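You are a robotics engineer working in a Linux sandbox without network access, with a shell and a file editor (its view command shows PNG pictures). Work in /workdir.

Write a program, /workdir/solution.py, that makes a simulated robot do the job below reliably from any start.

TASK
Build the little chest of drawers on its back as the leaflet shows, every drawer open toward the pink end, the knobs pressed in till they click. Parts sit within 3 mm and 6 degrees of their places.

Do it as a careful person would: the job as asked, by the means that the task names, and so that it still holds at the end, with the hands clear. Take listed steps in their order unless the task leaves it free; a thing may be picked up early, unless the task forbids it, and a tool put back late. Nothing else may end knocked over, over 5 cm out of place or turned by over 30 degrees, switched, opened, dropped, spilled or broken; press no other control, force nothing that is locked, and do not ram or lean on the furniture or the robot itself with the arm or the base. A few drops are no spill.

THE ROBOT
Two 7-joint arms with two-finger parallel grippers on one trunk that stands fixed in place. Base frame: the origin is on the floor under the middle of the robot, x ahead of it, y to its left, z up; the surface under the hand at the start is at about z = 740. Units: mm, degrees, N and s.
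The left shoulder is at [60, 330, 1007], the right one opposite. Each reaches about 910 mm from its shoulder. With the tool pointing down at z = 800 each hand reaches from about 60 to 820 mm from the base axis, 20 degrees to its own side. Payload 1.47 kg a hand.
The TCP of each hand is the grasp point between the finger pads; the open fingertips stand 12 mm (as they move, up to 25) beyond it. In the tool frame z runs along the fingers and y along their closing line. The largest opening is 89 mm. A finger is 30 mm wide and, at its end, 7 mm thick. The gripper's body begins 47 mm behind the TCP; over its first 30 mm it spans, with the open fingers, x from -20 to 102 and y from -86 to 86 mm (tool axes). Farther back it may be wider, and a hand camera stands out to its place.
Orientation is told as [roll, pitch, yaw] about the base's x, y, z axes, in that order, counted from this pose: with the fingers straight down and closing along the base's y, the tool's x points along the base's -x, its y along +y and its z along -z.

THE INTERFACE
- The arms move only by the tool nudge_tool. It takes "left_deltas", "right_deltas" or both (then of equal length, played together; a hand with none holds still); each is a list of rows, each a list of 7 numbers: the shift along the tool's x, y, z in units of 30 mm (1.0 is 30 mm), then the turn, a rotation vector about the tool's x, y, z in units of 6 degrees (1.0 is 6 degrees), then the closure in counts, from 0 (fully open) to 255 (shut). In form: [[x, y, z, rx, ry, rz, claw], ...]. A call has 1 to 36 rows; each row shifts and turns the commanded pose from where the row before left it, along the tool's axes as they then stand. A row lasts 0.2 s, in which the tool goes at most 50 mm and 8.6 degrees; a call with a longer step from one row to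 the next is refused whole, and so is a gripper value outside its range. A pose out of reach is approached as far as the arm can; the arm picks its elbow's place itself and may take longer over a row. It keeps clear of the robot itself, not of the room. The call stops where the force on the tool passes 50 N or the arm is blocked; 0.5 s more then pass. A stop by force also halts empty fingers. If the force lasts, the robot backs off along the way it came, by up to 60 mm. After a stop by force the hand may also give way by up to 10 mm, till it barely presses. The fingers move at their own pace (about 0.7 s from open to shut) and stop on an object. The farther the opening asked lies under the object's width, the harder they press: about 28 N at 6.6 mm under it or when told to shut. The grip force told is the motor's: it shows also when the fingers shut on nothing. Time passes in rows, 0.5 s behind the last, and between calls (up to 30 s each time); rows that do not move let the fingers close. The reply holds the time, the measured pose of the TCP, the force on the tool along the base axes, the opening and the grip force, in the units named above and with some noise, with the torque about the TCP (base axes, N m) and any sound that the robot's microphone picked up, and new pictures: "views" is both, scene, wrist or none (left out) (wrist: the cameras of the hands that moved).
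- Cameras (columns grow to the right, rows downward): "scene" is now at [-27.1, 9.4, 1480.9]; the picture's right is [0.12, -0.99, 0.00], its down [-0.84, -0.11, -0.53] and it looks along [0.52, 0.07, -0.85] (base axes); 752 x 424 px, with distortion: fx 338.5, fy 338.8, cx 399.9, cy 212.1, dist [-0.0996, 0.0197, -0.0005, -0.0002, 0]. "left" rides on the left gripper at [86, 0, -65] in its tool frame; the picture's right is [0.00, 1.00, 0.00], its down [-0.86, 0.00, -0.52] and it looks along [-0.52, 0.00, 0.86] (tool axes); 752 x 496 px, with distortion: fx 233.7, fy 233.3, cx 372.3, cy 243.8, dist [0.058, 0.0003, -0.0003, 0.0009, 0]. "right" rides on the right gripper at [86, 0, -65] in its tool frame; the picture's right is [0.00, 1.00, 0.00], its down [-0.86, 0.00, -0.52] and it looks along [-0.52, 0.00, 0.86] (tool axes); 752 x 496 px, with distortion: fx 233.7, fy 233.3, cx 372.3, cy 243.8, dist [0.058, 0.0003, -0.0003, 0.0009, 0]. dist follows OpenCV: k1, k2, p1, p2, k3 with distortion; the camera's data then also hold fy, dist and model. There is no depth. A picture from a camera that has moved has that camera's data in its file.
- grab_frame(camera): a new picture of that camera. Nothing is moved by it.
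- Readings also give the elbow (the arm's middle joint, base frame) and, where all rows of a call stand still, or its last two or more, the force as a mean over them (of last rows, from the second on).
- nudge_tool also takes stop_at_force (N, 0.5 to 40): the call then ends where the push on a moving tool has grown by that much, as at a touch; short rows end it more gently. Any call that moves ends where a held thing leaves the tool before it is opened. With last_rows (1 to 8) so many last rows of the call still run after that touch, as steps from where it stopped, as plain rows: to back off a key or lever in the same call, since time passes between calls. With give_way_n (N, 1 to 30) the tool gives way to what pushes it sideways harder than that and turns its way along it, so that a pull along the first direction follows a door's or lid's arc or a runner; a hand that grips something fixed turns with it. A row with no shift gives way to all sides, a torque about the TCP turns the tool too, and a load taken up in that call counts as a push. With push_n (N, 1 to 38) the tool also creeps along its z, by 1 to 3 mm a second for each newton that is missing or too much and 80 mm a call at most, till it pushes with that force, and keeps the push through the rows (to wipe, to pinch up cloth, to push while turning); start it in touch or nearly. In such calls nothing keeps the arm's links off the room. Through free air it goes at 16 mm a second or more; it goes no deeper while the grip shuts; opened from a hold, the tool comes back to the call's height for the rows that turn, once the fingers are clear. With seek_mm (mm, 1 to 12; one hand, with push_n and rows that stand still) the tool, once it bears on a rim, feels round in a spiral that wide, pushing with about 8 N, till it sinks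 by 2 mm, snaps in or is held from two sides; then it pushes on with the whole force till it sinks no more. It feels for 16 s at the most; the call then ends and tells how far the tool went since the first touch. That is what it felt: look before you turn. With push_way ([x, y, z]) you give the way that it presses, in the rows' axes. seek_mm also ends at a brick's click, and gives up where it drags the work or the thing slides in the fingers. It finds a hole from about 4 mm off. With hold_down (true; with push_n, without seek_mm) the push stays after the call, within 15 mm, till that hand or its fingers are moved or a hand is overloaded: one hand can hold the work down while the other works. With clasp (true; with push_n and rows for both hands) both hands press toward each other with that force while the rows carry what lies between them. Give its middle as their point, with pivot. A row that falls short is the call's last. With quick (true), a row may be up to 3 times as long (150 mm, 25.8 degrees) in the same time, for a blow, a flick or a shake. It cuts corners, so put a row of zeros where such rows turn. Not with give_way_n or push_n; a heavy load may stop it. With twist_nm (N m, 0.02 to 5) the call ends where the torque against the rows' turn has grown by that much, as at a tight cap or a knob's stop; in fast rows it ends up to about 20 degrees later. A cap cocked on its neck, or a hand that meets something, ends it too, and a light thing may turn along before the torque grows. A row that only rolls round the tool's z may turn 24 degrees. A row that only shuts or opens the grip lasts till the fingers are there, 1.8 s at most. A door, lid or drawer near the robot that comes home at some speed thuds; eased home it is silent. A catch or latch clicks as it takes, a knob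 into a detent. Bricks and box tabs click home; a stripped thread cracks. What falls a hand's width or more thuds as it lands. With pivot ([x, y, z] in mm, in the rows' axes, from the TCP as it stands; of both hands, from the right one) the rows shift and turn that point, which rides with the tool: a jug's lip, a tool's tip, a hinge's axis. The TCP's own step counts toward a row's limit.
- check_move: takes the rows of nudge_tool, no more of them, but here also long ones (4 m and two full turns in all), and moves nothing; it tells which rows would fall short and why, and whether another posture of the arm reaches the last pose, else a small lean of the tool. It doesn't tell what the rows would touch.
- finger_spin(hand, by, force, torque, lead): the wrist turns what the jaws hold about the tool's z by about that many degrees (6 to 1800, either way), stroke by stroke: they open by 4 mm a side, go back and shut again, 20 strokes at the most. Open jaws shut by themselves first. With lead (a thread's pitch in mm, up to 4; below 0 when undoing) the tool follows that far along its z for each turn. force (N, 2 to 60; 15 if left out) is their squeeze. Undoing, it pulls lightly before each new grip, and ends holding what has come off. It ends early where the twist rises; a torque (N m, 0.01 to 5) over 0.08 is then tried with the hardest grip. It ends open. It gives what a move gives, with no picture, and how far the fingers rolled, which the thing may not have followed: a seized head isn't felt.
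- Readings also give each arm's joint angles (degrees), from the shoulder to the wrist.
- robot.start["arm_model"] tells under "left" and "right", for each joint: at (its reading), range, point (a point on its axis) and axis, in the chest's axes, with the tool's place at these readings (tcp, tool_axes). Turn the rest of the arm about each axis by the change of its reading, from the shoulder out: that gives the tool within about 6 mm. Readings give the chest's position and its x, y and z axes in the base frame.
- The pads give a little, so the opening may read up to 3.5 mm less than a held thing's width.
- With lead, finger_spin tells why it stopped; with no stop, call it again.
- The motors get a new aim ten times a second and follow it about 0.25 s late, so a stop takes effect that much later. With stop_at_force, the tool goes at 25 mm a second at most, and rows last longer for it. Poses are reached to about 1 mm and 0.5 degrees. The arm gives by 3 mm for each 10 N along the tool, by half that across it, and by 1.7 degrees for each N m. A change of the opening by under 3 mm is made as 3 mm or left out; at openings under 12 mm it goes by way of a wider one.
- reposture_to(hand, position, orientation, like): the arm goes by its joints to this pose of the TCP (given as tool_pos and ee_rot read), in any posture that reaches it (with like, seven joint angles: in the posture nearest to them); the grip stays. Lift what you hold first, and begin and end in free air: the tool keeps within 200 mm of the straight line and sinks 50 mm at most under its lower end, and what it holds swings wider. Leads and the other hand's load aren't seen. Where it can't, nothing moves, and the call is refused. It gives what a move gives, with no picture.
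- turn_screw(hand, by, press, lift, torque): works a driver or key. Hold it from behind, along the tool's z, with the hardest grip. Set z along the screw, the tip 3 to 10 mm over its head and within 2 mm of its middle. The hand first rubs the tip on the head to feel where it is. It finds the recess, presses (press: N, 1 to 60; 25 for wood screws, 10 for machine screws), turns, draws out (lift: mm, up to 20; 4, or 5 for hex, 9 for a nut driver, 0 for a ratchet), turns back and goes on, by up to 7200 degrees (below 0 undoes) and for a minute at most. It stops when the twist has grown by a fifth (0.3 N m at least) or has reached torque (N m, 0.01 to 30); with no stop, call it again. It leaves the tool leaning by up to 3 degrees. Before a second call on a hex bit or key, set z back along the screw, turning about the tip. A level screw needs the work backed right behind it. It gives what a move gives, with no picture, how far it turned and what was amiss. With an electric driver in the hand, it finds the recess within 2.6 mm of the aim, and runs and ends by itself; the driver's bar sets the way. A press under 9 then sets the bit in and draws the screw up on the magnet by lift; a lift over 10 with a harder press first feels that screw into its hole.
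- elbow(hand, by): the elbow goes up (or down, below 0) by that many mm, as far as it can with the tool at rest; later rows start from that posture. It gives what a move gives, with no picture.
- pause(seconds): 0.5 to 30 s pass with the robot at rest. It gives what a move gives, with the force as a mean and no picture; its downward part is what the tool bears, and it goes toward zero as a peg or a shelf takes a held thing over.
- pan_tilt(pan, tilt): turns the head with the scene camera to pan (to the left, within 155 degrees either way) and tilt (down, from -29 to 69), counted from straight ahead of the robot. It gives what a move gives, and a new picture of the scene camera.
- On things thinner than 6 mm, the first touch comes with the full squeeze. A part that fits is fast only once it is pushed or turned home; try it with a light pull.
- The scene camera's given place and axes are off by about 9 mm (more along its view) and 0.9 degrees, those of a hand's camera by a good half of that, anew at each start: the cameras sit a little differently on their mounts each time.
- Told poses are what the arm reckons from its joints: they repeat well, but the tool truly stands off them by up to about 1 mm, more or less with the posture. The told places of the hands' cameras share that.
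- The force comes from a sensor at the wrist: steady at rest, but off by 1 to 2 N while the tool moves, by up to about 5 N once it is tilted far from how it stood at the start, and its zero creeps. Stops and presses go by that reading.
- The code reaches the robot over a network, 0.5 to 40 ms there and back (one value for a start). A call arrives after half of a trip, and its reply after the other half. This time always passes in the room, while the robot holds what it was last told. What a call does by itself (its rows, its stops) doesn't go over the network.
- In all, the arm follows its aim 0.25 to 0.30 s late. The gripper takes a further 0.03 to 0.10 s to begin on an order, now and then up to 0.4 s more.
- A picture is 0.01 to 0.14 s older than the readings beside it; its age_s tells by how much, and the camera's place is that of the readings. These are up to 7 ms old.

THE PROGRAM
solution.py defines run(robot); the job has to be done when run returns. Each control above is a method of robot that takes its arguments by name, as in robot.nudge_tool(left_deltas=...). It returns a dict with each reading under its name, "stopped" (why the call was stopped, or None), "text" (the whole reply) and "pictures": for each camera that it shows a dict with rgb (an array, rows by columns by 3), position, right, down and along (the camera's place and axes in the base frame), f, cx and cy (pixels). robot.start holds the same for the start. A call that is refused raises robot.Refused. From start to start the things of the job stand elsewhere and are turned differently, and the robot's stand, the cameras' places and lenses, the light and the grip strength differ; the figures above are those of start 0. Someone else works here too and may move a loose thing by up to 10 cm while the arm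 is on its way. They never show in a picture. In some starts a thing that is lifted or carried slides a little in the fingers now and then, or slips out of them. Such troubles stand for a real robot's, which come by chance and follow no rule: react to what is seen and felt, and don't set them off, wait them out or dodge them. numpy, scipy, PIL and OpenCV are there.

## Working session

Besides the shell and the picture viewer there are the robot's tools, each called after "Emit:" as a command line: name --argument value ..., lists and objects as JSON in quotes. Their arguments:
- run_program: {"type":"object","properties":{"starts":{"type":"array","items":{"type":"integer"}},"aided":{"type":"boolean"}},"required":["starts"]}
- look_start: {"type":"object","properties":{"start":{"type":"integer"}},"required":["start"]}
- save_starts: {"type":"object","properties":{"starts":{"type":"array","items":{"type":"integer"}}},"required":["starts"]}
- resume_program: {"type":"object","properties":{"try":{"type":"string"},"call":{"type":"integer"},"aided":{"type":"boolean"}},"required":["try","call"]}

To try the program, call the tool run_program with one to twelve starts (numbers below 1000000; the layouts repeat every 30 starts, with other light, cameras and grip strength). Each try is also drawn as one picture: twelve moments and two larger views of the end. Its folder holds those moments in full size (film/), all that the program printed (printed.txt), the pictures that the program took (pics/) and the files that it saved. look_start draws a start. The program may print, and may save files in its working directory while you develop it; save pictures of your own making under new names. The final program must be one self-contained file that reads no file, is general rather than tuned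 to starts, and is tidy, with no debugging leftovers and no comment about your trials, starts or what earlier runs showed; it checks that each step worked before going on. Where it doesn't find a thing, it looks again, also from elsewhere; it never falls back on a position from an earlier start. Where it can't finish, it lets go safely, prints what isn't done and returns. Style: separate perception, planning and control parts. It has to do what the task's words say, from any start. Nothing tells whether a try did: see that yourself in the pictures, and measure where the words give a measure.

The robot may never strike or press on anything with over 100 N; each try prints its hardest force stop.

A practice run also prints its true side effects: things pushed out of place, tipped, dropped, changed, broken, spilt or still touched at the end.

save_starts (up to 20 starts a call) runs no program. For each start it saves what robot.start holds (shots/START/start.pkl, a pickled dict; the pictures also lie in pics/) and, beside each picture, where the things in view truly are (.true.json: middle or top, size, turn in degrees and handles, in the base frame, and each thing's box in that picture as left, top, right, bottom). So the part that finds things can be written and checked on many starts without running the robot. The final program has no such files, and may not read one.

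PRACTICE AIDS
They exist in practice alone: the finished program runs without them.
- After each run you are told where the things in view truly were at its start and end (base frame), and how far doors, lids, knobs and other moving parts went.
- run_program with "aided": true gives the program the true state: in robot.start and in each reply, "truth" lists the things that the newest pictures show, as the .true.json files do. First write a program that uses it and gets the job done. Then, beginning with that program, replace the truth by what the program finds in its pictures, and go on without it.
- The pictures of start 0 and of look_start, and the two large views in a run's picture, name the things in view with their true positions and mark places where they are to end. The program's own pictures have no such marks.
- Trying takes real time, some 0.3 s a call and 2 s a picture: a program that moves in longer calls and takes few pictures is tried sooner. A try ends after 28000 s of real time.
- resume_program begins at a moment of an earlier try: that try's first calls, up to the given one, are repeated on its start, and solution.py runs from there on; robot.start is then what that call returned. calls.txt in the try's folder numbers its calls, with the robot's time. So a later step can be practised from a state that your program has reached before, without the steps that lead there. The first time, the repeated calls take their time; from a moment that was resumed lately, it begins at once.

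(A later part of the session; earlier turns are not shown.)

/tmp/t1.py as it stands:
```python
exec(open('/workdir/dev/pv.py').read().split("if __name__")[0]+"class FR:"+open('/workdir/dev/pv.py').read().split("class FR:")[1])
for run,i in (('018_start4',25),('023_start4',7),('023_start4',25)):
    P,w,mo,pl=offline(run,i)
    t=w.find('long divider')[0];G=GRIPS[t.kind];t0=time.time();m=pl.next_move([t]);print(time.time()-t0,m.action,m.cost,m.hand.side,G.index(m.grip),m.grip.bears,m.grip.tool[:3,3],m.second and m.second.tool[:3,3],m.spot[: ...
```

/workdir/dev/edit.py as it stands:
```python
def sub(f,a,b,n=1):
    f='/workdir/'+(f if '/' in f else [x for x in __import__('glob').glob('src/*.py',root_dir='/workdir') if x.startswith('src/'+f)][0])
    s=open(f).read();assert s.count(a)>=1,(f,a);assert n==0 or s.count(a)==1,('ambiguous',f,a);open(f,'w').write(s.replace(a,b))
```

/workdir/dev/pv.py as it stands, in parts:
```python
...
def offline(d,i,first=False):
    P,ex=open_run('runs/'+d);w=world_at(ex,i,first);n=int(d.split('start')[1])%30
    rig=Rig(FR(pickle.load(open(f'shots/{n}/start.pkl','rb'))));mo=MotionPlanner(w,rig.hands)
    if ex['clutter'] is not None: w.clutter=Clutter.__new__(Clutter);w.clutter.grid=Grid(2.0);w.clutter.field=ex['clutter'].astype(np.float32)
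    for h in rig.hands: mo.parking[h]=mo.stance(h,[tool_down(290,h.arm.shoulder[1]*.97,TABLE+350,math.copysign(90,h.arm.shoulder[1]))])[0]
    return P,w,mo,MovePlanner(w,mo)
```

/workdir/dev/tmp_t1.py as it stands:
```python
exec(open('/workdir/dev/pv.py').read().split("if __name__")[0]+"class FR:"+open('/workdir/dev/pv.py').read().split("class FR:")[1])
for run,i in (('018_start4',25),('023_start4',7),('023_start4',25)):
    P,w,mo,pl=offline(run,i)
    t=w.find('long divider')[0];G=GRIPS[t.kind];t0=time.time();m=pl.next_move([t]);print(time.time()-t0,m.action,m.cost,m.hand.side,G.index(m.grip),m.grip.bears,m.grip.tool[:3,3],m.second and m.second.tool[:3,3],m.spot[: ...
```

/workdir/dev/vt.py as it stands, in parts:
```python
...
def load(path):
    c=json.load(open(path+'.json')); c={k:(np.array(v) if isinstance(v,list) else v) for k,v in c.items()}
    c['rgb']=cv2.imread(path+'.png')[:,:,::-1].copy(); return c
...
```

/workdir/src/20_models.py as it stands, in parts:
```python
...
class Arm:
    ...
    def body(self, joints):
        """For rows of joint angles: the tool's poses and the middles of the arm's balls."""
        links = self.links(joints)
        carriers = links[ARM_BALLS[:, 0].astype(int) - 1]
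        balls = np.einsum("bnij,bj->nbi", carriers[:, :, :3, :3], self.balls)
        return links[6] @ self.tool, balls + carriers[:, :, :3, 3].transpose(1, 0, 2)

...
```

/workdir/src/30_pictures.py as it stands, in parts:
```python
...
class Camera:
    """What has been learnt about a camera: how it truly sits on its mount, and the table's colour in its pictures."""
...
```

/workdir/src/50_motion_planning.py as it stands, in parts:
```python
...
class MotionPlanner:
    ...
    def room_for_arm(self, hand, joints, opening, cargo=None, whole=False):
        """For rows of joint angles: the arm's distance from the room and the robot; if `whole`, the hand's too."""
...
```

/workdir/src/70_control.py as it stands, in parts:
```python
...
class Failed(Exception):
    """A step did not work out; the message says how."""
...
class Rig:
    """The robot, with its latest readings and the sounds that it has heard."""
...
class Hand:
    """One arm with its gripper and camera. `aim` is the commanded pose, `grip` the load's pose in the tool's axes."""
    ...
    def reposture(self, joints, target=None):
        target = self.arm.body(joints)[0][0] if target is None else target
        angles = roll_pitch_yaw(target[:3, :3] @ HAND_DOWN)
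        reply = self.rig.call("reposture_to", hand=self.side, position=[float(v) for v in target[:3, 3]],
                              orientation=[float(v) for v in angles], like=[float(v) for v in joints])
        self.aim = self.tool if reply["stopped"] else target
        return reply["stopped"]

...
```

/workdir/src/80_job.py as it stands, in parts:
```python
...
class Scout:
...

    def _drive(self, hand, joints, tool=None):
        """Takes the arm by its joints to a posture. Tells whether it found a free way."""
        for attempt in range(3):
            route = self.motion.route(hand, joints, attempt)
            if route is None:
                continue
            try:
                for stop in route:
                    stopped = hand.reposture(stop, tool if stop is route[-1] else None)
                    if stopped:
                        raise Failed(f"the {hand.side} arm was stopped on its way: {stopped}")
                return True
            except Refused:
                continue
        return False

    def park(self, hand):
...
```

```bash
cd /workdir && cat src/60_move_planning.py
```

```text
# ======================================================================================
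# Planning: grips, the places in the chest, and which hand takes what where
# ======================================================================================

HOVER = 60.0     # a hand arrives this far before a grip


class Grip:
    """The tool's pose in a part's axes, the width between the pads, and the opening to go in with.

    `short` is how far over its seat the part has to be let go; None if the grip only serves to move it about.
    If it `bears`, the fingertips press on what the part lies on, or they would ride over its thin edges."""

    def __init__(self, tool, width, opening, cost=0.0, short=None, bears=False):
        self.tool, self.width, self.opening, self.cost, self.short, self.bears = tool, width, opening, cost, short, bears


def pinch(point, yaw, width, depth, lean=0.0):
    """The tool's pose when the fingertips reach that deep past a point."""
    return tool_down(*point, yaw) @ turn(y=lean) @ shift(z=depth - fingertip(width))


def centred(held, meant):
    """A part's pose in the tool's axes once the pads have shut on it: they square it and push it to their middle."""
    slip = held @ inverse(meant)
    squared = turn(y=rotation_vector(slip)[1]) @ meant
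    return shift(*(apply(slip, (0, 0, 15)) - apply(squared @ inverse(meant), (0, 0, 15))) * (1, 0, 1)) @ squared


def sleeve_grips():
    for quarter, along, yaw in itertools.product((0, 90, 180, 270), (0, -28, 28), (0, 180)):
        point = along, 60.0 if quarter % 180 else 65.6, DEPTH
        yield Grip(turn(z=quarter) @ pinch(point, yaw, 4.9, 24), 4.9, 26, abs(along) / 20, 0)


def divider_grips(places):
    """From above by its faces, at the given places or else near an end."""
    for along, yaw in itertools.product((*places, -39, 39), (0, 180)):
        yield Grip(pinch((along, 0, DEPTH), yaw, 3, 17), 3, 22, 0 if along in places else 0.9, 0)


def drawer_grips():
    """From above by its sides; or by its bottom and the rim of its open side, where the sides are not free."""
    for yaw, aside, opening in itertools.product((90, -90), (0, -9, 9), (70, 62)):
        yield Grip(pinch((0, aside, DEPTH), yaw, 54, 15), 54, opening, abs(aside) / 9 + (70 - opening) / 8, 17)
    for yaw, aside in itertools.product((0, 180), (-16, 16)):
        yield Grip(pinch((aside, 0, DEPTH), yaw, 38, 15), 38, 48, 5, 17)


def box_grips(shape):
    """Grips from every side across a part's hull: near an end, which leaves the other hand room, or in the middle."""
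    for axes in QUARTER_TURNS:
        length, width, height = 2 * np.abs(axes.T) @ shape.half

        def tool(along, depth):
            return pose(shape.middle, axes) @ shift(along, 0, depth - height / 2 - fingertip(width))

        if width < 65:
            for side in (1, -1) if height > 15 else (1, 0, -1):
                yield Grip(tool(side * min(length / 2 - 13, 40), min(15, height + 7)), width, max(width + 12, 22), 1)
            for along in (0, -18, 18, -36, 36) if height < 15 else ():
                yield Grip(tool(along, height), width, width + 6, 3 + (along / 12) ** 2, bears=True)


def low_pinch(rest, yaw, width, point, lean, inset):
    """The tool's pose in a resting part's axes, with the pads' lowest corners just over the table and `inset` past a point."""
    reach = (rest[2, 3] - TABLE - 1 - inset * math.sin(math.radians(abs(lean)))) / math.cos(math.radians(lean))
    corner = shift(np.sign(lean) * (15 - inset), 0, reach - fingertip(width))
    return pose(axes=rest[:3, :3].T) @ tool_down(*point, 0, yaw) @ turn(y=lean) @ corner


def knob_grips():
    """For a knob that lies with its x axis up, or stands on its head. The first two let a level hand build it in."""
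    (lying, _), (standing, _) = RESTS["knob"]
    for opening, cost in ((28, 0), (21, 1.5)):
        yield Grip(low_pinch(lying, 0, 14, (0, 0), -7, 23.5), 14, opening, cost, 0)
    by_the_head = [(0, (0, 0), 14, 22, 1), (30, (0, 0), 15.5, 26, 4), (-30, (0, 0), 15.5, 26, 4)]
    by_both_ends = [(90, (6.5, 0), 22, 30, 3.5), (65, (6.5, 2.8), 23, 31, 6), (115, (6.5, -2.8), 23, 31, 6)]
    for (yaw, point, width, opening, cost), about in itertools.product(by_the_head + by_both_ends, (0, 180)):
        for lean, inset in ((2, 15), (12, 4), (-12, 4), (28, 5), (-26, 5), (42, 4.5)):
            yield Grip(low_pinch(lying, yaw + about, width, point, lean, inset), width, opening, cost + abs(lean) / 20)
    for yaw in range(0, 360, 45):
        yield Grip(low_pinch(standing, yaw, 14, (0, 0), 42, 4.5), 14, 24, 4)
    for yaw, lean in ((0, -8), (180, 8)):
        yield Grip(low_pinch(lying, yaw, 11, (10.5, 0), lean, 4.5), 11, 18, 5)


GRIPS = {"sleeve": list(sleeve_grips()), "long divider": list(divider_grips((0,))),
         "cross divider": list(divider_grips((-21, 21))), "drawer": list(drawer_grips()), "knob": list(knob_grips())}
FITTING = {kind: [grip for grip in grips if grip.short is not None] for kind, grips in GRIPS.items()}
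for _kind in ("sleeve", "drawer", *DIVIDERS):
    GRIPS[_kind] += box_grips(SHAPES[_kind])


@functools.lru_cache(maxsize=None)
def go_together(first, second):
    """Whether one hand can come for a part with the second grip, and the other then leave it from the first."""
    if first.tool[:3, 2] @ second.tool[:3, 2] > 0.5:
        return False
    giver, taker = hand_shape(round(first.opening)), hand_shape(round(second.opening))
    between = [inverse(backed(first.tool, a)) @ backed(second.tool, b) for a, b in ((0, 0), (0, 30), (30, 0))]
    return all(giver.boxes.distance(apply(frame, taker.skin)).min() > 9 for frame in between)


def rests_for_relay(thing):
    """How a part can be left on the table, over its origin. A knob that stands on its head is left to topple."""
    if thing.kind == "knob" and thing.pose[2, 2] < -0.8:
        return [shift(z=TABLE + 12) @ turn(x, y) @ turn(x=180) for x, y in ((65, 0), (-65, 0), (0, 65), (0, -65))]
    return [RESTS[thing.kind][0][0]]


def as_held(thing, grip):
    """A part's pose about its middle when the hand that has it points straight down."""
    return pose(axes=HAND_DOWN @ grip.tool[:3, :3].T) @ pose(-thing.shape.middle)


def touches(thing):
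    """Ways to set the shut fingertips on a part, as grips: on its highest points, or on a face that slopes little."""
    skin, shape, rise = thing.skin, thing.shape, thing.pose[2, :3]
    top = skin[skin[:, 2] > skin[:, 2].max() - 2.5]
    points = [(*top[:, :2].mean(0), top[:, 2].max())]
    if np.abs(rise).max() > 0.9:
        first, second, normal = np.roll(np.diag(shape.half * np.copysign(1, rise)), 2 - np.abs(rise).argmax(), 0)
        points += [apply(thing.pose, shape.middle + normal + aside) + 15 * UP * math.acos(min(np.abs(rise).max(), 1))
                   for aside in (0, first / 2, -first / 2, second / 2, -second / 2)]
    for (rank, point), yaw in itertools.product(enumerate(points), range(0, 360, 45)):
        tool = raised(tool_down(*point, yaw), fingertip(0))
        yield Grip(inverse(thing.pose) @ tool, 0, 0, min(rank, 2) / 2, bears=True)


def pushes(thing, heading):
    """Ways to set the shut fingertips behind a part, as grips, to push it along."""
    level, way = shift(*thing.middle[:2], thing.skin[:, 2].min() + 7), turn(z=heading)[:2, 0]
    for yaw, (lean, inset) in itertools.product((90, -90, 0, 180), ((2, 15), (20, 5), (20, 1), (-26, 9), (38, 3))):
        for distance in range(11, 100, 3):
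            tool = level @ low_pinch(shift(z=TABLE + 6), heading + yaw, 0, -distance * way, lean, inset)
            if hand_shape(0).boxes.moved(tool).distance(thing.skin).min() > (3 if thing.kind == "knob" else 8):
                yield Grip(inverse(thing.pose) @ tool, 0, 0, 1 + 2 * (yaw % 180 == 0) + (15 - inset) / 7)
                break


def ways_to_slide(thing, heading):
    """A knob would only roll under the fingertips, and a flat board is too thin to be pushed."""
    return [*(touches(thing) if thing.kind != "knob" else ()),
            *(pushes(thing, heading) if np.ptp(thing.skin[:, 2]) > 12 else ())]


class Move:
    """What a hand does with a thing and a grip; `action` is one of these:

    "build in" at the `place` of the chest, "set down" at the `spot`, "drag" along the table to the `spot`,
    or "hand over" at the `spot` in the air, where the other hand takes it with the `second` grip."""

    def __init__(self, action, cost, thing, hand, grip, place=None, spot=None, second=None):
        self.action, self.cost, self.thing, self.hand, self.grip = action, cost, thing, hand, grip
        self.place, self.spot, self.second = place, spot, second
        self.watched = False     # whether the other hand's camera has the part in view


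class MovePlanner:
    """Chooses the next move."""

    def __init__(self, world, motion):
        self.world, self.motion = world, motion
        self._stances = {}

    def _stance_cost(self, hand, first, last, opening):
        """The cost of the arm's posture for going from one pose to the other; poses within a few mm share it."""
        key = hand.side, tuple(np.round(np.r_[first[:3], last[:3]] / (0.05, 0.05, 0.05, 5)).ravel())
        if key not in self._stances:
            self._stances[key] = self.motion.stance(hand, [first, last], opening)[1]
        return self._stances[key]

    def _takes(self, thing, frame, grips, hands=None, daring=False, slack=math.inf):
        """The cost of each hand and grip that can take the thing from that pose, or leave it there; none over `slack` too dear.

        The clutter is known only roughly, and errs on the large side: if `daring`, fingers may feel their way into it."""
        costs = {}
        for grip in sorted(grips, key=lambda grip: grip.cost):
            tool = frame @ grip.tool
            if tool[2, 2] > -0.5 or grip.cost > min(costs.values(), default=math.inf) + slack:
                continue
            tools, cost = [backed(tool, 3.5 * grip.bears), backed(tool, 25)], grip.cost + 6 * thing.missed.count(grip)
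            room = self.motion.room_for_hand(tools, grip.opening, [thing])
            if daring and room <= 1:
                cost += 10 - max(room, -20) / 2 + 6 * len(thing.missed)
                room = self.motion.room_for_hand(tools, grip.opening, [thing], clutter=False)
            for hand in (hands or self.motion.hands) if room > 1 else ():
                more = self._stance_cost(hand, backed(tool, HOVER), tool, grip.opening) + (max(7 - room, 0) / 3) ** 2
                if more < math.inf:
                    costs[hand, grip] = cost + more
        return costs

    def _least_take(self, thing, frame):
        return min(self._takes(thing, frame, GRIPS[thing.kind], slack=0).values(), default=math.inf)

    def _build_cost(self, thing, hand, grip, place):
        tool = raised(self.world.seat(place) @ grip.tool, grip.short)
        skip = [thing] + (self.world.chest if thing.kind != "knob" else [])
        room = self.motion.room_for_hand([tool], grip.width + 8, skip)
        if room < 2:
            return math.inf
        return self._stance_cost(hand, raised(tool, ENTRY[thing.kind] + 40), tool, grip.width) + (max(4 - room, 0) / 1.5) ** 2

    def _knob_outlook(self, thing, places):
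        """For each free hole: the least cost of the holes that are left once it has its knob."""
        holes = sorted({tuple(place[:2, 3]) for place in places})
        grip, ways = FITTING["knob"][0], {hole: [] for hole in holes}
        knobs = {hole: thing.shape.skin + self.world.seat(shift(*hole, places[0][2, 3]))[:3, 3] for hole in holes}
        for place in places:
            cost = min(self._build_cost(thing, hand, grip, place) for hand in self.motion.hands)
            fingers = hand_shape(grip.width + 8).boxes.moved(self.world.seat(place) @ grip.tool)
            barred_by = {hole for hole in holes if fingers.distance(knobs[hole]).min() < 4}
            ways[tuple(place[:2, 3])].append((min(cost, 50), barred_by))

        @functools.lru_cache(maxsize=None)
        def rest(filled):
            return min((min([cost for cost, barred_by in ways[hole] if not barred_by & filled] + [50])
                        + rest(filled | {hole}) for hole in holes if hole not in filled), default=0)

        return {hole: rest(frozenset([hole])) for hole in holes}

    def _builder(self, thing):
        """A function that gives the cost and the best place for building the part in with a hand and a grip."""
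        places = self.world.places_for(thing)
        outlook = self._knob_outlook(thing, places) if thing.kind == "knob" else {}
        least = min(outlook.values(), default=0)

        @functools.lru_cache(maxsize=None)
        def best(hand, grip):
            options = [(self._build_cost(thing, hand, grip, place) + outlook.get(tuple(place[:2, 3]), 0) - least, place)
                       for place in (places if grip.short is not None else ())]
            return min(options, key=lambda option: option[0], default=(math.inf, None))

        return best

    def _spots(self, thing):
        """Points of clear table that both hands reach, the best first."""
        points = Grid(25.0).at(TABLE + 5).reshape(-1, 3)
        radius = np.linalg.norm(thing.shape.half[:2])
        points = points[self.world.on_table(points, radius + 60)]
        room = self.world.distance(points, self.world.solids([thing], coarse=True)) - radius
        reach = np.max([np.linalg.norm((points - hand.arm.shoulder)[:, :2], axis=1) for hand in self.motion.hands], 0)
        merit = np.minimum(room, 60) - np.maximum(reach - 600, 0) / 3 - 1000 * (room < 12)
        for _ in range(8):
            point = points[merit.argmax()]
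            if merit.max() > -500:
                yield point * (1, 1, 0)
            merit[np.linalg.norm(points - point, axis=1) < 55] = -1000

    def _relay(self, thing, builder, takes):
        """The best move to a spot of the table from which the thing can be built in; None if there is none."""
        if thing.kind in DIVIDERS:
            return self._perch(thing, takes)
        takes = sorted(takes.items(), key=lambda take: take[1])[:6]
        fitting = [grip for grip in FITTING[thing.kind] if grip.cost < 1]
        rests, best = rests_for_relay(thing), None
        for rank, point in enumerate(self._spots(thing) if takes else ()):
            for rest, yaw in itertools.product(rests, range(0, 360, 45)):
                spot = flat_pose(*point, yaw) @ rest
                onward = 0 if len(rests) > 1 else min((cost + builder(*key)[0] for key, cost in
                                                       self._takes(thing, spot, fitting).items()), default=math.inf)
                for (hand, grip), cost in takes:
                    cost += 5 + onward + rank / 2
                    if cost < (best.cost if best else math.inf):
                        cost += self._takes(thing, spot, [grip], [hand]).get((hand, grip), math.inf)
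                        if cost < (best.cost if best else math.inf):
                            best = Move("set down", cost, thing, hand, grip, spot=spot)
            if best and best.cost < takes[0][1] + 9 + 2 * rank:
                break
        return best

    def _perch(self, thing, takes):
        """The best move that lays a board over a corner of the chest, where the fingers can reach well past its edges."""
        deep, moves = [grip for grip in GRIPS[thing.kind] if grip.width == DEPTH and not grip.bears], []
        for (hand, grip), cost in sorted((take for take in takes.items() if take[0][1].bears), key=lambda take: take[1])[:3]:
            for x, y, yaw in itertools.product((1, -1), (1, -1), (0, 180)):
                corner = self.world.base.pose @ flat_pose(48 * x, 54 * y, DEPTH + 1.5, yaw - 45 * x * y)
                spot = corner @ as_held(thing, grip)
                more = self._takes(thing, spot, [grip], [hand]).get((hand, grip), math.inf)
                more += min(self._takes(thing, spot, deep, [hand]).values(), default=math.inf)
                moves.append(Move("set down", cost + more + np.linalg.norm(corner[:3, 3] - thing.middle) / 100 + 13,
                                  thing, hand, grip, spot=spot))
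        return self._cheapest(moves)

    def _meeting(self, thing, giver, first, second):
        """The cost and the pose in the air at which a part can pass from one grip to the other."""
        taker, ways = self.motion.other(giver), (first.tool[:3, 2], second.tool[:3, 2])
        across = unit(ways[0] - ways[1])
        down = unit(ways[0] + ways[1]) if ways[0] @ ways[1] > -0.9 else -first.tool[:3, 0]
        toward = unit(taker.arm.shoulder - giver.arm.shoulder)
        axes = np.array([toward, -UP, np.cross(toward, -UP)]).T @ np.array([across, down, np.cross(across, down)])
        best = math.inf, None
        for pitch, yaw, depth, y, height in itertools.product((0, -35, 30, -70), (0, 30, -30), (130, 190), (0, 100, -100), (130, 200)):
            frame = flat_pose(self.world.extent[0] + depth, y, TABLE + height, yaw) @ turn(y=pitch) @ pose(axes=axes)
            frame, cost = frame @ pose(-thing.shape.middle), height / 200
            for hand, grip in ((giver, first), (taker, second)):
                tool = frame @ grip.tool
                if cost < best[0]:
                    cost += self._stance_cost(hand, backed(tool, HOVER), tool, grip.opening)
                    cost += math.inf if self.motion.room_for_hand([tool], grip.opening, [thing]) < 25 else 0
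            if cost < best[0] and self.motion.room_for(thing.shape, frame, [thing]) > 25:
                best = cost, frame
            if best[0] < 2.5:
                break
        return best

    def _handover(self, thing, builder, takes):
        """The best move that passes the thing to the other hand, to be built in or passed back; None if there is none."""
        def passes(giver, first, grips):
            return [(builder(self.motion.other(giver), second)[0] + second.cost + 6 * thing.missed.count(second), second)
                    for second in grips if go_together(first, second)]

        options, fitting = [], [grip for grip in FITTING[thing.kind] if grip.cost < 1]
        for (hand, grip), cost in sorted(takes.items(), key=lambda take: take[1])[:6] if thing.kind != "knob" else ():
            for more, second in passes(hand, grip, GRIPS[thing.kind]):
                back = min((rest for rest, _ in passes(self.motion.other(hand), second, fitting)), default=math.inf)
                back += second.cost + 6 * thing.missed.count(second) + 7
                options.append((cost + 7 + 16 * grip.bears + min(more, back), hand, grip, second))
        best = None
        for cost, hand, grip, second in sorted(options, key=lambda option: option[0])[:12]:
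            if cost + 2 < (best.cost if best else math.inf):
                more, spot = self._meeting(thing, hand, grip, second)
                if cost + more < (best.cost if best else math.inf):
                    best = Move("hand over", cost + more, thing, hand, grip, spot=spot, second=second)
        return best

    def _slides(self, thing, heading):
        """The shifts in one direction that nothing bars, each with its cost and the pose in which the thing then rests."""
        motion, solids, bottom = self.motion, self.world.solids([thing]), thing.skin[:, 2].min()
        under = np.array([(*(thing.middle[:2] + (x, y)), bottom - 3) for x in (-12, 12) for y in (-12, 12)])
        least = min(motion.room_for(thing.shape, raised(thing.pose, 1), [thing]), 3) - 2
        for length in range(10, 181, 10):
            way = pose(length * turn(z=heading)[:3, 0])
            if motion.room_for(thing.shape, raised(way @ thing.pose, 1), [thing]) < least:
                return
            if not self.world.on_table(apply(way, thing.skin), 25).all():
                return
            resting = levelled(way @ thing.pose, thing.shape, anyhow=True)
            room = motion.room_for(thing.shape, raised(resting, 1), [thing])
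            if solids.distance(apply(way, under)).max() < 0:
                yield length / 40, way, way @ thing.pose
            elif room > 5:
                yield length / 40 + max(28 - room, 0) / 3, way, resting

    def _drag(self, thing):
        """The best move that slides the thing to where it can be gripped, on what bears it or on the table; or None."""
        def room_for(grip, way):
            return self.motion.room_for_hand([raised(way @ thing.pose @ grip.tool, 1)], 0, [thing])

        lengthwise = thing.pose[:2, (np.linalg.norm(thing.pose[:2, :3], axis=0) * thing.shape.half).argmax()]
        headings = math.degrees(math.atan2(lengthwise[1], lengthwise[0])) + np.arange(0, 360, 30)
        slides = [(*slide, heading) for heading in headings for slide in self._slides(thing, heading)]
        best, grips = Move("drag", math.inf, thing, None, None), {}
        for cost, way, resting, heading in sorted(slides, key=lambda slide: slide[0]):
            if cost + 12 > best.cost:
                break
            if heading not in grips:
                grips[heading] = [grip for grip in ways_to_slide(thing, heading) if room_for(grip, np.eye(4)) > 1]
            cost += 6 + self._least_take(thing, resting) if grips[heading] else math.inf
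            for grip in (grip for grip in grips[heading] if cost + grip.cost < best.cost):
                room = min(room_for(grip, pose(share * way[:3, 3])) for share in np.linspace(0, 1, 5))
                tool = thing.pose @ grip.tool
                for hand in self.motion.hands if room > 1 else ():
                    more = self._stance_cost(hand, raised(tool, HOVER), way @ tool, 0) + max(8 - room, 0) / 2
                    if cost + grip.cost + more < best.cost:
                        best = Move("drag", cost + grip.cost + more, thing, hand, grip, spot=way @ thing.pose)
        return self._cheapest([best])

    def _make_room(self, thing):
        """The best move that takes a loose part next to the thing out of the way; None if there is none."""
        moves = []
        for other in self.world.loose("drawer", "knob"):
            distance = other.shape.hull.moved(other.pose).distance(thing.skin).min()
            if other is not thing and not other.lost and distance < 30:
                move = self._relay(other, self._builder(other), self._takes(other, other.pose, GRIPS[other.kind]))
                other.lost = True
                afterwards = self._least_take(thing, thing.pose)
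                other.lost = False
                if move:
                    move.cost += min(afterwards, 15) + distance / 10 + 3 * other.troubles
                    moves.append(move)
        return self._cheapest(moves)

    @staticmethod
    def _cheapest(moves):
        return min((move for move in moves if move and move.cost < math.inf), key=lambda move: move.cost, default=None)

    def next_move(self, things):
        """The best move for one of these parts: straight into the chest if one can go there. None if there is none."""
        self._stances = {key: cost for key, cost in self._stances.items() if cost < math.inf}
        builders, moves = {}, []
        for thing in things:
            builder = builders[str(thing)] = builders.get(str(thing)) or self._builder(thing)
            for (hand, grip), cost in self._takes(thing, thing.pose, FITTING[thing.kind], daring=True).items():
                more, place = builder(hand, grip)
                moves.append(Move("build in", cost + more, thing, hand, grip, place=place))
        for thing in things:
            best = self._cheapest(moves)
            if best is None or best.cost > (9 if best.place is not None else 20):
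                takes = self._takes(thing, thing.pose, GRIPS[thing.kind], daring=True, slack=2 if thing.kind == "knob" else math.inf)
                ways = [way(thing, builders[str(thing)], takes) for way in (self._relay, self._handover)]
                if not any(ways) or min(takes.values()) > (16 if thing.kind == "knob" else 10):
                    ways.append(self._drag(thing) or self._make_room(thing))
                moves += ways
        return self._cheapest(moves)

    def onward(self, thing, hand, grip):
        """The best move for a part that is in the hand; None if there is none. A grip that has failed is given up."""
        builder = self._builder(thing)
        cost, place = builder(hand, grip)
        moves = [Move("build in", cost + 50 * thing.missed.count(grip), thing, hand, grip, place=place)]
        if cost == math.inf or grip in thing.missed:
            moves += [way(thing, builder, {(hand, grip): 0}) for way in (self._relay, self._handover)]
        return self._cheapest(moves)

    def putting_away(self, thing, hand, grip):
        """A move that leaves a held part on clear table, about as it is held; None if there is none."""
        for point, yaw in itertools.product(self._spots(thing), range(0, 360, 45)):
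            spot = flat_pose(*point, yaw) @ as_held(thing, grip)
            lowest = min(apply(spot, thing.shape.skin)[:, 2].min(),
                         apply(spot @ grip.tool, hand_shape(round(grip.opening)).skin)[:, 2].min())
            if self._takes(thing, raised(spot, TABLE - lowest), [grip], [hand]):
                return Move("set down", 0, thing, hand, grip, spot=raised(spot, TABLE - lowest))
        return None
```

```bash
cd /workdir && cp dev/tmp_t1.py /tmp/t1.py; cat > /tmp/a.py <<'E'
exec(open('/tmp/t1.py').read().split('\n')[0])
P,w,mo,pl=offline('045_start20',472)
L,R=mo.hands
print(L.joints,R.joints,mo.parking)
np.set_printoptions(precision=0,suppress=True,linewidth=200)
for a,b in (([17.9, 26.8, 0.8, 83.8, -1.3, 76.5, -6.8],[2,45,37,98,78,50,66]),([17.9, 27.7, 1.0, 62.9, -1.4, 96.4, -7.0],[3,42,34,87,76,63,71]),([-14.9, 33.8, 42.1, 118.9, 79.9, 53.7, 61.7],[-33,54,80,136,162,35,138]),([0.7, 1.3, 35.3, 109.8, 12.0, 60.3, -30.9],[-67,-20,88,126,25,57,-116])):
    q=np.linspace(a,b,8); t,balls=R.arm.body(q)
    print(t[:,:3,3].T); print(mo.room_for_arm(R,q,14)); print(balls[-1]); 
print(L.arm.body(mo.parking[L]))
print(R.arm.limits)
E
python3 /tmp/a.py 2>&1 | head -150
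```

```text
[  50.1  -33.7  -28.   127.8  -15.3   83.  -151.8] [  45.3  -15.2   -7.2  117.1   -1.8   78.  -141.4] {<__main__.Hand object at 0x7effe58cd7f0>: array([  1.68, -48.27,   0.45, 135.19,   0.33,  93.08, -88.  ]), <__main__.Hand object at 0x7effe59e7890>: array([  1.69, -48.27,   0.44, 135.18,   0.33,  93.09, -88.  ])}
[[ 603.  583.  562.  544.  530.  522.  518.  517.]
 [-152.  -86.  -25.   29.   75.  113.  143.  165.]
 [ 942.  912.  894.  887.  887.  892.  899.  905.]]
[135. 134. 133. 133. 132. 125. 123. 126.]
[[ 152. -327. 1099.]
 [ 221. -318. 1157.]
 [ 290. -281. 1190.]
 [ 326. -342. 1157.]
 [ 402. -308. 1175.]
 [ 399. -243. 1172.]
 [ 420. -191. 1136.]
 [ 441. -153. 1079.]
 [ 441. -127. 1012.]
 [ 470.  -87.  969.]
 [ 510.  -71. 1011.]
 [ 562.  -73.  955.]
 [ 552.  -20.  944.]]
[[ 603.  590.  574.  559.  548.  543.  544.  549.]
 [-152.  -86.  -23.   32.   79.  117.  145.  166.]
 [1061. 1028. 1008. 1000. 1002. 1008. 1015. 1019.]]
[124. 124. 125. 128. 132. 135. 135. 129.]
[[ 147. -325. 1103.]
 [ 213. -316. 1165.]
 [ 281. -279. 1200.]
 [ 317. -342. 1171.]
 [ 390. -317. 1207.]
 [ 394. -252. 1207.]
 [ 427. -201. 1179.]
 [ 463. -163. 1131.]
 [ 480. -135. 1066.]
 [ 520.  -97. 1033.]
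 [ 551.  -85. 1083.]
 [ 611.  -73. 1038.]
 [ 597.  -20. 1034.]]
[[475. 471. 466. 459. 449. 434. 414. 390.]
 [ 64.  84.  99. 110. 118. 124. 129. 132.]
 [892. 899. 904. 908. 911. 916. 922. 932.]]
[122. 110. 109. 104. 107. 115. 133. 131.]
[[ 148. -387. 1083.]
 [ 216. -419. 1135.]
 [ 287. -413. 1181.]
 [ 318. -449. 1119.]
 [ 383. -395. 1120.]
 [ 364. -336. 1141.]
 [ 354. -274. 1119.]
 [ 341. -209. 1092.]
 [ 311. -143. 1088.]
 [ 308.  -88. 1054.]
 [ 347. -110. 1014.]
 [ 294.  -94.  961.]
 [ 315.  -44.  955.]]
[[ 459.  460.  462.  463.  465.  466.  467.  465.]
 [   5.  -10.  -26.  -43.  -61.  -82. -106. -134.]
 [1021. 1024. 1021. 1012.  995.  972.  943.  910.]]
[135. 130. 128. 129. 127. 110.  93.  77.]
[[  43. -289. 1129.]
 [  40. -257. 1214.]
 [  65. -208. 1279.]
 [  92. -276. 1306.]
 [ 160. -237. 1340.]
 [ 177. -187. 1303.]
 [ 227. -167. 1262.]
 [ 287. -174. 1224.]
 [ 341. -208. 1191.]
 [ 395. -201. 1156.]
 [ 389. -141. 1157.]
 [ 465. -137. 1157.]
 [ 465. -136. 1102.]]
(array([[[  -0.,   -1.,   -0.,  290.],
        [  -1.,    0.,    0.,  320.],
        [  -0.,    0.,   -1., 1090.],
        [   0.,    0.,    0.,    1.]]]), array([[[ -37.,  333., 1093.],
        [ -97.,  335., 1161.],
        [-124.,  323., 1241.],
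        [-121.,  401., 1242.],
        [ -83.,  399., 1318.],
        [ -45.,  347., 1323.],
        [  19.,  330., 1326.],
        [  89.,  342., 1330.],
        [ 151.,  380., 1333.],
        [ 215.,  378., 1337.],
        [ 214.,  318., 1337.],
        [ 290.,  320., 1337.],
        [ 290.,  320., 1282.]]]))
[[-175.  175.]
 [-116.  118.]
 [-175.  175.]
 [  -3.  181.]
 [-175.  175.]
 [  -4.  178.]
 [-175.  175.]]
```

View /workdir/runs/045_start20/film.png

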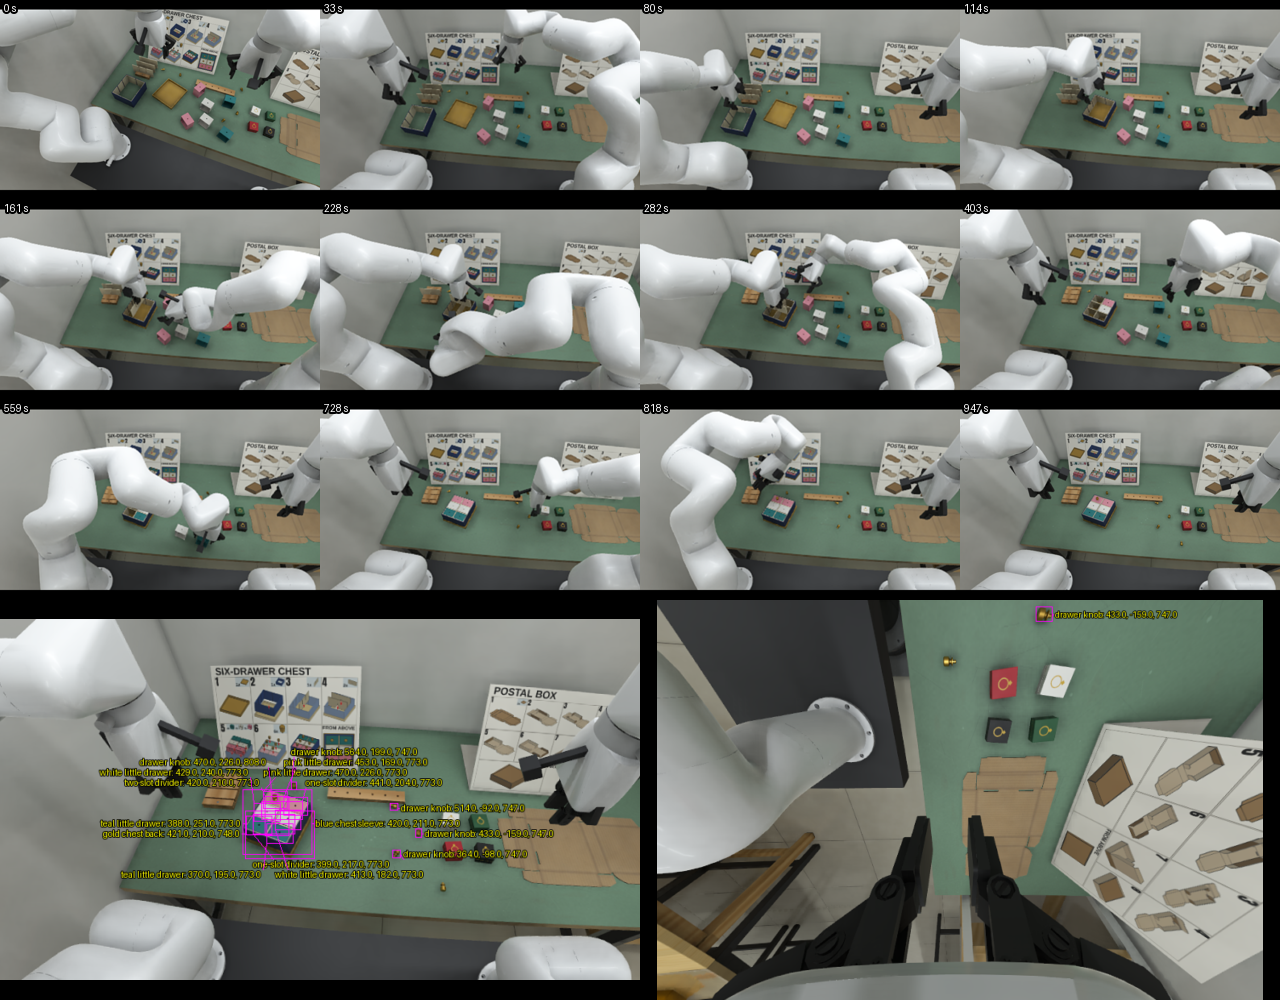

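```bash
cd /workdir && cat build.sh; cat > /tmp/x_probe.py <<'E'
def run(robot):
    rig=Rig.__new__(Rig)
    import pickle
    st=pickle.load(open('/workdir/runs/045_start20/state.pkl','rb'))['states'][472]['readings']
    s=dict(robot.start)
    if 'arm_model' not in s: s['arm_model']=st['arm_model']
    rig.robot,rig.readings=robot,s
    rig.head,rig.sounds=Camera(),[]
    rig.hands=[Hand(rig,'left'),Hand(rig,'right')]
    R=rig.hands[1]
    a=R.joints; b=np.array([2,45,37,98,78,50,66.]); b=a+2*(b-a)
    print(a,rig.hands[0].joints)
    def t(f):
        q=a+(b-a)*f
        try:
            R.reposture(q); print(f,'ok',np.round(R.joints-q))
        except Refused as e: print(f,'refused')
    for f in (0.5,0.4,0,0.6,0,0.25,0.5,0.75,1.0,0.5,0): t(f)
E
./build.sh /tmp/x_probe.py
```

```text
#!/bin/bash
# usage: build.sh [extra dev files appended]
cd /workdir && cat src/*.py "$@" > solution.py && python3 -c "import ast;ast.parse(open('solution.py').read())" && wc -l solution.py
2843 solution.py
```

Emit:
resume_program --try "runs/045_start20" --call 485

```text
start 20: the program ran to its end; ended at 850 s after 11 calls; force stops 0; side effects: chest knob is still touched; picture: runs/047_start20/film.png
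truly, at the start (base frame, mm): gold chest back middle [420.0, 208.0, 748.0], turned -107.0 degrees; blue chest sleeve middle [345.0, 409.0, 770.0], turned 84.0 degrees; two-slot divider middle [489.0, 400.0, 776.0], turned -90.0 degrees; one-slot divider middle [526.0, 400.0, 776.0], turned -90.0 degrees; one-slot divider middle [562.0, 400.0, 776.0], turned -90.0 degrees; pink little drawer middle [287.0, 68.0, 770.0], turned -129.0 degrees; pink little drawer middle [481.0, 63.0, 770.0], turned -26.0 degrees; white little drawer middle [319.0, -15.0, 770.0], turned -110.0 degrees; white little drawer middle [403.0, 1.0, 770.0], turned -105.0 degrees; teal little drawer middle [286.0, -117.0, 770.0], turned -110.0 degrees; teal little drawer middle [467.0, -100.0, 770.0], turned -90.0 degrees; drawer knob middle [364.0, -98.0, 747.0], turned 152.0 degrees; drawer knob middle [514.0, -92.0, 747.0], turned 70.0 degrees; drawer knob middle [564.0, 309.0, 747.0], turned 116.0 degrees; drawer knob middle [564.0, 199.0, 747.0], turned 17.0 degrees; drawer knob middle [433.0, -159.0, 747.0], turned -9.0 degrees
truly, at the end (base frame, mm): gold chest back middle [421.0, 210.0, 748.0], turned -107.0 degrees; blue chest sleeve middle [420.0, 211.0, 773.0], turned 73.0 degrees; two-slot divider middle [420.0, 210.0, 773.0], turned -17.0 degrees; one-slot divider middle [399.0, 217.0, 773.0], turned -107.0 degrees; one-slot divider middle [441.0, 204.0, 773.0], turned 73.0 degrees; pink little drawer middle [470.0, 226.0, 773.0], turned 73.0 degrees; pink little drawer middle [453.0, 169.0, 773.0], turned 73.0 degrees; white little drawer middle [429.0, 240.0, 773.0], turned 73.0 degrees; white little drawer middle [413.0, 182.0, 773.0], turned 73.0 degrees; teal little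 drawer middle [388.0, 251.0, 773.0], turned 73.0 degrees; teal little drawer middle [370.0, 195.0, 773.0], turned 74.0 degrees; drawer knob middle [364.0, -98.0, 747.0], turned 152.0 degrees; drawer knob middle [514.0, -92.0, 747.0], turned 70.0 degrees; drawer knob middle [470.0, 226.0, 808.0], turned -78.0 degrees; drawer knob middle [564.0, 199.0, 747.0], turned 17.0 degrees; drawer knob middle [433.0, -159.0, 747.0], turned -9.0 degrees
[18.  29.6  0.6 89.5 -1.4 68.  -6.6] [ 2.100e+00 -4.830e+01  1.000e-01  1.352e+02  3.000e-01  9.310e+01
 -8.790e+01]
0.5 ok [ 1. -0. -1. -0.  1.  1. -0.]
0.4 ok [-1.  0.  1.  0. -0. -0. -0.]
0 ok [-0. -0.  1.  0. -0.  0.  0.]
0.6 refused
0 ok [-0.  0.  1. -0. -0.  0.  0.]
0.25 ok [ 0.  0. -0. -0.  0.  0.  0.]
0.5 ok [ 0. -0. -0.  0.  0.  0.  0.]
0.75 ok [ 0. -0. -0. -0. -0.  0.  0.]
1.0 ok [ 0. -0. -0.  0. -1.  0.  1.]
0.5 refused
0 refused
```

```bash
cd /workdir && cat > /tmp/e.py <<'E'
exec(open('/workdir/dev/edit.py').read())
sub('80','''    def _drive(self, hand, joints, tool=None):
        """Takes the arm by its joints to a posture. Tells whether it found a free way."""
        for attempt in range(3):
            route = self.motion.route(hand, joints, attempt)
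            if route is None:
                continue
            try:
                for stop in route:
                    stopped = hand.reposture(stop, tool if stop is route[-1] else None)
                    if stopped:
                        raise Failed(f"the {hand.side} arm was stopped on its way: {stopped}")
                return True
            except Refused:
                continue
        return False
''','''    def _stride(self, hand, joints, tool=None):
        """One leg of a route. A leg that the robot refuses is gone in two halves."""
        try:
            stopped = hand.reposture(joints, tool)
        except Refused:
            if np.abs(joints - hand.joints).max() < 20:
                raise
            self._stride(hand, (hand.joints + joints) / 2)
            self._stride(hand, joints, tool)
            return
        if stopped:
            raise Failed(f"the {hand.side} arm was stopped on its way: {stopped}")

    def _drive(self, hand, joints, tool=None):
        """Takes the arm by its joints to a posture. Tells whether it found a free way."""
        for attempt in (0, 1, 3, 5):
            route = self.motion.route(hand, joints, attempt)
            if route is not None:
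                with contextlib.suppress(Refused):
                    for stop in route:
                        self._stride(hand, stop, tool if stop is route[-1] else None)
                    return True
        return False
''')
E
python3 /tmp/e.py; cat dev/edit.py; cat dev/x_log.py | head -120
```

```text
def sub(f,a,b,n=1):
    f='/workdir/'+(f if '/' in f else [x for x in __import__('glob').glob('src/*.py',root_dir='/workdir') if x.startswith('src/'+f)][0])
    s=open(f).read();assert s.count(a)>=1,(f,a);assert n==0 or s.count(a)==1,('ambiguous',f,a);open(f,'w').write(s.replace(a,b))

import time as _time, traceback as _tb
_out=open('dev.txt','w');_state={'rig':None,'n':0,'truth':None,'job':None};SNAP=[]
def note(*a):
    r=_state['rig'];_out.write('%4d %4.0fs cpu%4.0f p%-3d '%(_state['n'],r.readings['time_s'] if r else 0,_time.process_time(),len(LOG)-1)+' '.join(str(x) for x in a)+'\n');_out.flush()
def vec(F): return np.r_[F[:3,3],rotation_vector(F)]
def short(s): return None if not s else s[:75]
_call=Rig.call
def call(self,control,**k):
    _state['rig']=self;_state['n']+=1
    try: r=_call(self,control,**k)
    except Failed as e: _state['n']-=1;note('REFUSED',str(e)[25:90],k.get('hand') and self.readings[k['hand']+'_joint angles'],np.round(k.get('like',0)),np.round(k.get('position',0)),np.round(k.get('orientation',0)));raise
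    t=r.get('truth')
    if t: _state['truth']=t['things'] if isinstance(t,dict) else t
    h=re.findall(r"^heard: (.*)",r.get('text',''),re.M)
    if h: note('HEARD',h)
    h=re.findall(r'^(.*(?:leant|struck|rammed|touched|bump).*)$',r.get('text',''),re.M)
    if h: note('LEANT',h)
    if r.get('stopped') and 'as much as was asked' not in r['stopped']: note('STOP',control,r['stopped'][:160])
    return r
Rig.call=call
def terr(thing,F=None):
    F=thing.pose if F is None else F
    try: c=[t for t in truth_things(_state['truth'] or []) if t.kind==thing.kind and t.colour==thing.colour]
    except Exception: return ''
    if not c: return ''
    m=apply(F,thing.shape.middle);t=min(c,key=lambda t:np.linalg.norm(t.middle-m))
    return 'terr %s %.1f'%(m-t.middle,wrap(yaw_of(F)-yaw_of(t.pose),360 if thing.kind=='drawer' else 180) if thing.kind!='knob' else gap(F,t.pose)[1])
def wrapm(cls,name,fmt,before=None):
    f=getattr(cls,name)
    def g(self,*a,**k):
        b=before(self,*a,**k) if before else None
        r=f(self,*a,**k)
        s=fmt(self,r,b,*a,**k)
        if s: note(s)
        return r
    setattr(cls,name,g)
def snap(tag):
    j=_state['job'];SNAP.append((len(LOG)-1,tag,[(t.kind,t.colour,t.pose.copy(),t.place,t.lost) for t in j.world.things]))
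_fit0=Tracker._fit
def _fit1(self,*a,**k):
    r=_fit0(self,*a,**k);_state['merit']=r[1];return r
Tracker._fit=_fit1
wrapm(Tracker,'follow',lambda s,r,b,t,p:(snap('follow'),f'follow {t} {r} m{_state["merit"]:.2f} d{gap(b,t.pose)[0]:.1f}/{gap(b,t.pose)[1]:.1f} {terr(t)} {_state.pop("uneven","")}')[1],lambda s,t,p:t.pose.copy())
wrapm(Tracker,'seek',lambda s,r,b,t,*a:(snap('seek'),f'seek {t} {r} {t.middle} up{t.pose[2,:3]} {terr(t)}')[1])
wrapm(Tracker,'held_pose',lambda s,r,b,t,p,o:(snap('held'),f'held{len(p)} {t} d{vec(shift(z=-15)@inverse(p[0].tool)@r@inverse(b)@p[0].tool@shift(z=15))} {terr(t,r)}')[1],lambda s,t,p,o:t.pose.copy())
wrapm(Tracker,'height_over_seat',lambda s,r,b,t,p:f'height {t} {r}')
def _pl(s,r,b,t,*a):
    if r is None: return 'PLAN none' if t else None
    G=GRIPS[r.thing.kind]
    return f'PLAN {r.action} {r.thing} {r.thing.middle} {r.hand.side} g{G.index(r.grip) if r.grip in G else "-"} c{r.cost:.1f} '+(f'place {r.place[:2,3]} {yaw_of(r.place):.0f}' if r.place is not None else f'spot {r.spot[:3,3]}')+(f' HANDOVER g{G.index(r.second)}' if r.second else '')
wrapm(MovePlanner,'next_move',_pl);wrapm(MovePlanner,'onward',_pl)
_ff=Tracker._fit_freely
def _ff1(self,*a):
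    r=_ff(self,*a);_state.setdefault('free',[]).append(round(float(r[1]),2));return r
Tracker._fit_freely=_ff1
wrapm(Tracker,'seek_anyhow',lambda s,r,b,t,p,n,re:(snap('anyhow'),f'anyhow {t} {r} {t.middle} up{t.pose[2,:3]} {terr(t)} P{[x.index for x in p]} near{n.round()} {_state.pop("free",0)}')[1])
_fu=face_unevenness
def face_unevenness(p,F,side,sc):
    r=_fu(p,F,side,sc)
    if r is not None: _state.setdefault('uneven',set()).add(round(r,3))
    return r
def _mv(s,r,b,*t,**k):
    if 'stop_at_force' in k: return f'  guard {k["stop_at_force"]} {"stop" if r else "free"} err{err(s,t[-1])} F{s.force}'
wrapm(Hand,'move',_mv)
wrapm(Hand,'press',lambda s,r,b,f,**k:f'  press {f} {k} d{s.tool[:3,3]-b} F{s.force}',lambda s,*a,**k:s.tool[:3,3])
wrapm(Hand,'set_opening',lambda s,r,b,o:f'  shut {s.opening} g{s._reading("finger_force")}' if o<b-3 and (o==0 or s._reading('finger_force')>3) else None,lambda s,o:s.opening)
wrapm(Scout,'travel',lambda s,r,b,h,t,*a,**k:f'  at {h.side} {t[:3,3].round()} q{h.joints.round()}' if a else None)
_cal=calibrate_on_holes
def calibrate_on_holes(p,d):
    r=_cal(p,d);note('calibrated',r,[vec(c.correction) for c in dict.fromkeys(x.camera for x in p)]);return r
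_F=Failed.__init__
def _Fi(self,m):
    _F(self,m)
    if not isinstance(self,Refused): note('FAILED',m[:200]);snap('failed')
Failed.__init__=_Fi
_J=Job.__init__
def _Ji(self,robot): _J(self,robot);_state['job']=self
Job.__init__=_Ji
STATES={}
def cams_of(j): return dict(scene=j.rig.head,left=j.rig.hands[0].camera,right=j.rig.hands[1].camera)
def save_state(j):
    w=j.world;m=j.scout.motion
    STATES[_state['n']]=dict(things=[(t.kind,t.colour,t.pose.copy(),t.place,t.lost) for t in w.things],cams={k:(c.correction,c.table_colour) for k,c in cams_of(j).items()},
        hands=[(h.aim,h.claw,m.parking[h]) for h in j.rig.hands],nviews=len(w.clutter.views),readings={k:v for k,v in j.rig.readings.items() if k not in('pictures','truth')})
def plain_views(j):
    names={c:k for k,c in cams_of(j).items()}
    return [(dict(rgb=p.rgb,position=p.told[:3,3],right=p.told[:3,0],down=p.told[:3,1],along=p.told[:3,2],f=p.focal[0],fy=p.focal[1],cx=p.centre[0],cy=p.centre[1],dist=p.dist),names[p.camera],np.packbits(m>0)) for p,m in (j.world.clutter.views if j.world.clutter else [])]
_st=Job._step
def _step(self,*a,**k):
    if all(h.load is None for h in self.rig.hands): save_state(self);note('STATE',_state['n'])
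    try: return _st(self,*a,**k)
    except (ArithmeticError,ValueError,cv2.error): note('Error',_tb.format_exc());raise
Job._step=_step
if 'RESUME' in globals():
    _S=pickle.load(open(f'/workdir/runs/{RESUME[0]}/state.pkl','rb'));_R=_S['states'][RESUME[1]];_state['n']=RESUME[2]
    _Ri=Rig.__init__
    def _Ri2(self,robot):
        class W:
            start=_R['readings'];Refused=robot.Refused
            def __getattr__(s,k): return getattr(robot,k)
        _Ri(self,W());_state['rig']=self
    Rig.__init__=_Ri2
    def _restore(self):
        j=_state['job'];w=j.world;cams=cams_of(j)
        for t,(k,c,F,pl,lost) in zip(w.things,_R['things']): t.pose,t.place,t.lost=F,pl,lost
        if not any(x[0]=='rack' for x in _R['things']):
            D=[F for k,c,F,pl,lost in _S['states'][min(_S['states'])]['things'] if k in DIVIDERS];w.rack.pose=flat_pose(*np.mean(D,0)[:2,3],TABLE,yaw_of(D[0]));w.rack.lost=False
        w.extent=_S['extent'];w.fixtures=Boxes(*_S['fixtures'])
        for h,(aim,claw,park) in zip(j.rig.hands,_R['hands']): h.aim,h.claw=aim,claw;self.motion.parking[h]=park
        for k,c in cams.items(): c.correction,c.table_colour=_R['cams'][k]
        w.clutter=Clutter.__new__(Clutter);w.clutter.grid=Grid(2.0);w.clutter.views=[]
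        for d,k,m in _S['views'][:_R['nviews']]:
            p=Picture.__new__(Picture);_init(p,d,cams[k]);w.clutter.views.append((p,(m if m.ndim>1 else np.unpackbits(m).reshape(p.rgb.shape[:2])).astype(np.float32)))
        if len(_R['things'])<len(w.things):
            s=w.find('strip')[0];V=[p for p,m in w.clutter.views[:10]];self.tracker.glimpse(s,V);self.tracker.follow(s,V)
            w.clutter.views=[(p,m*(1-p.cover((w.rack.shape.boxes.moved(w.rack.pose)+s.shape.boxes.moved(s.pose)).grown(2.5)))) for p,m in w.clutter.views]
        w.clutter.add([],w)
    Scout.survey=_restore
_stage0=Job._stage
```

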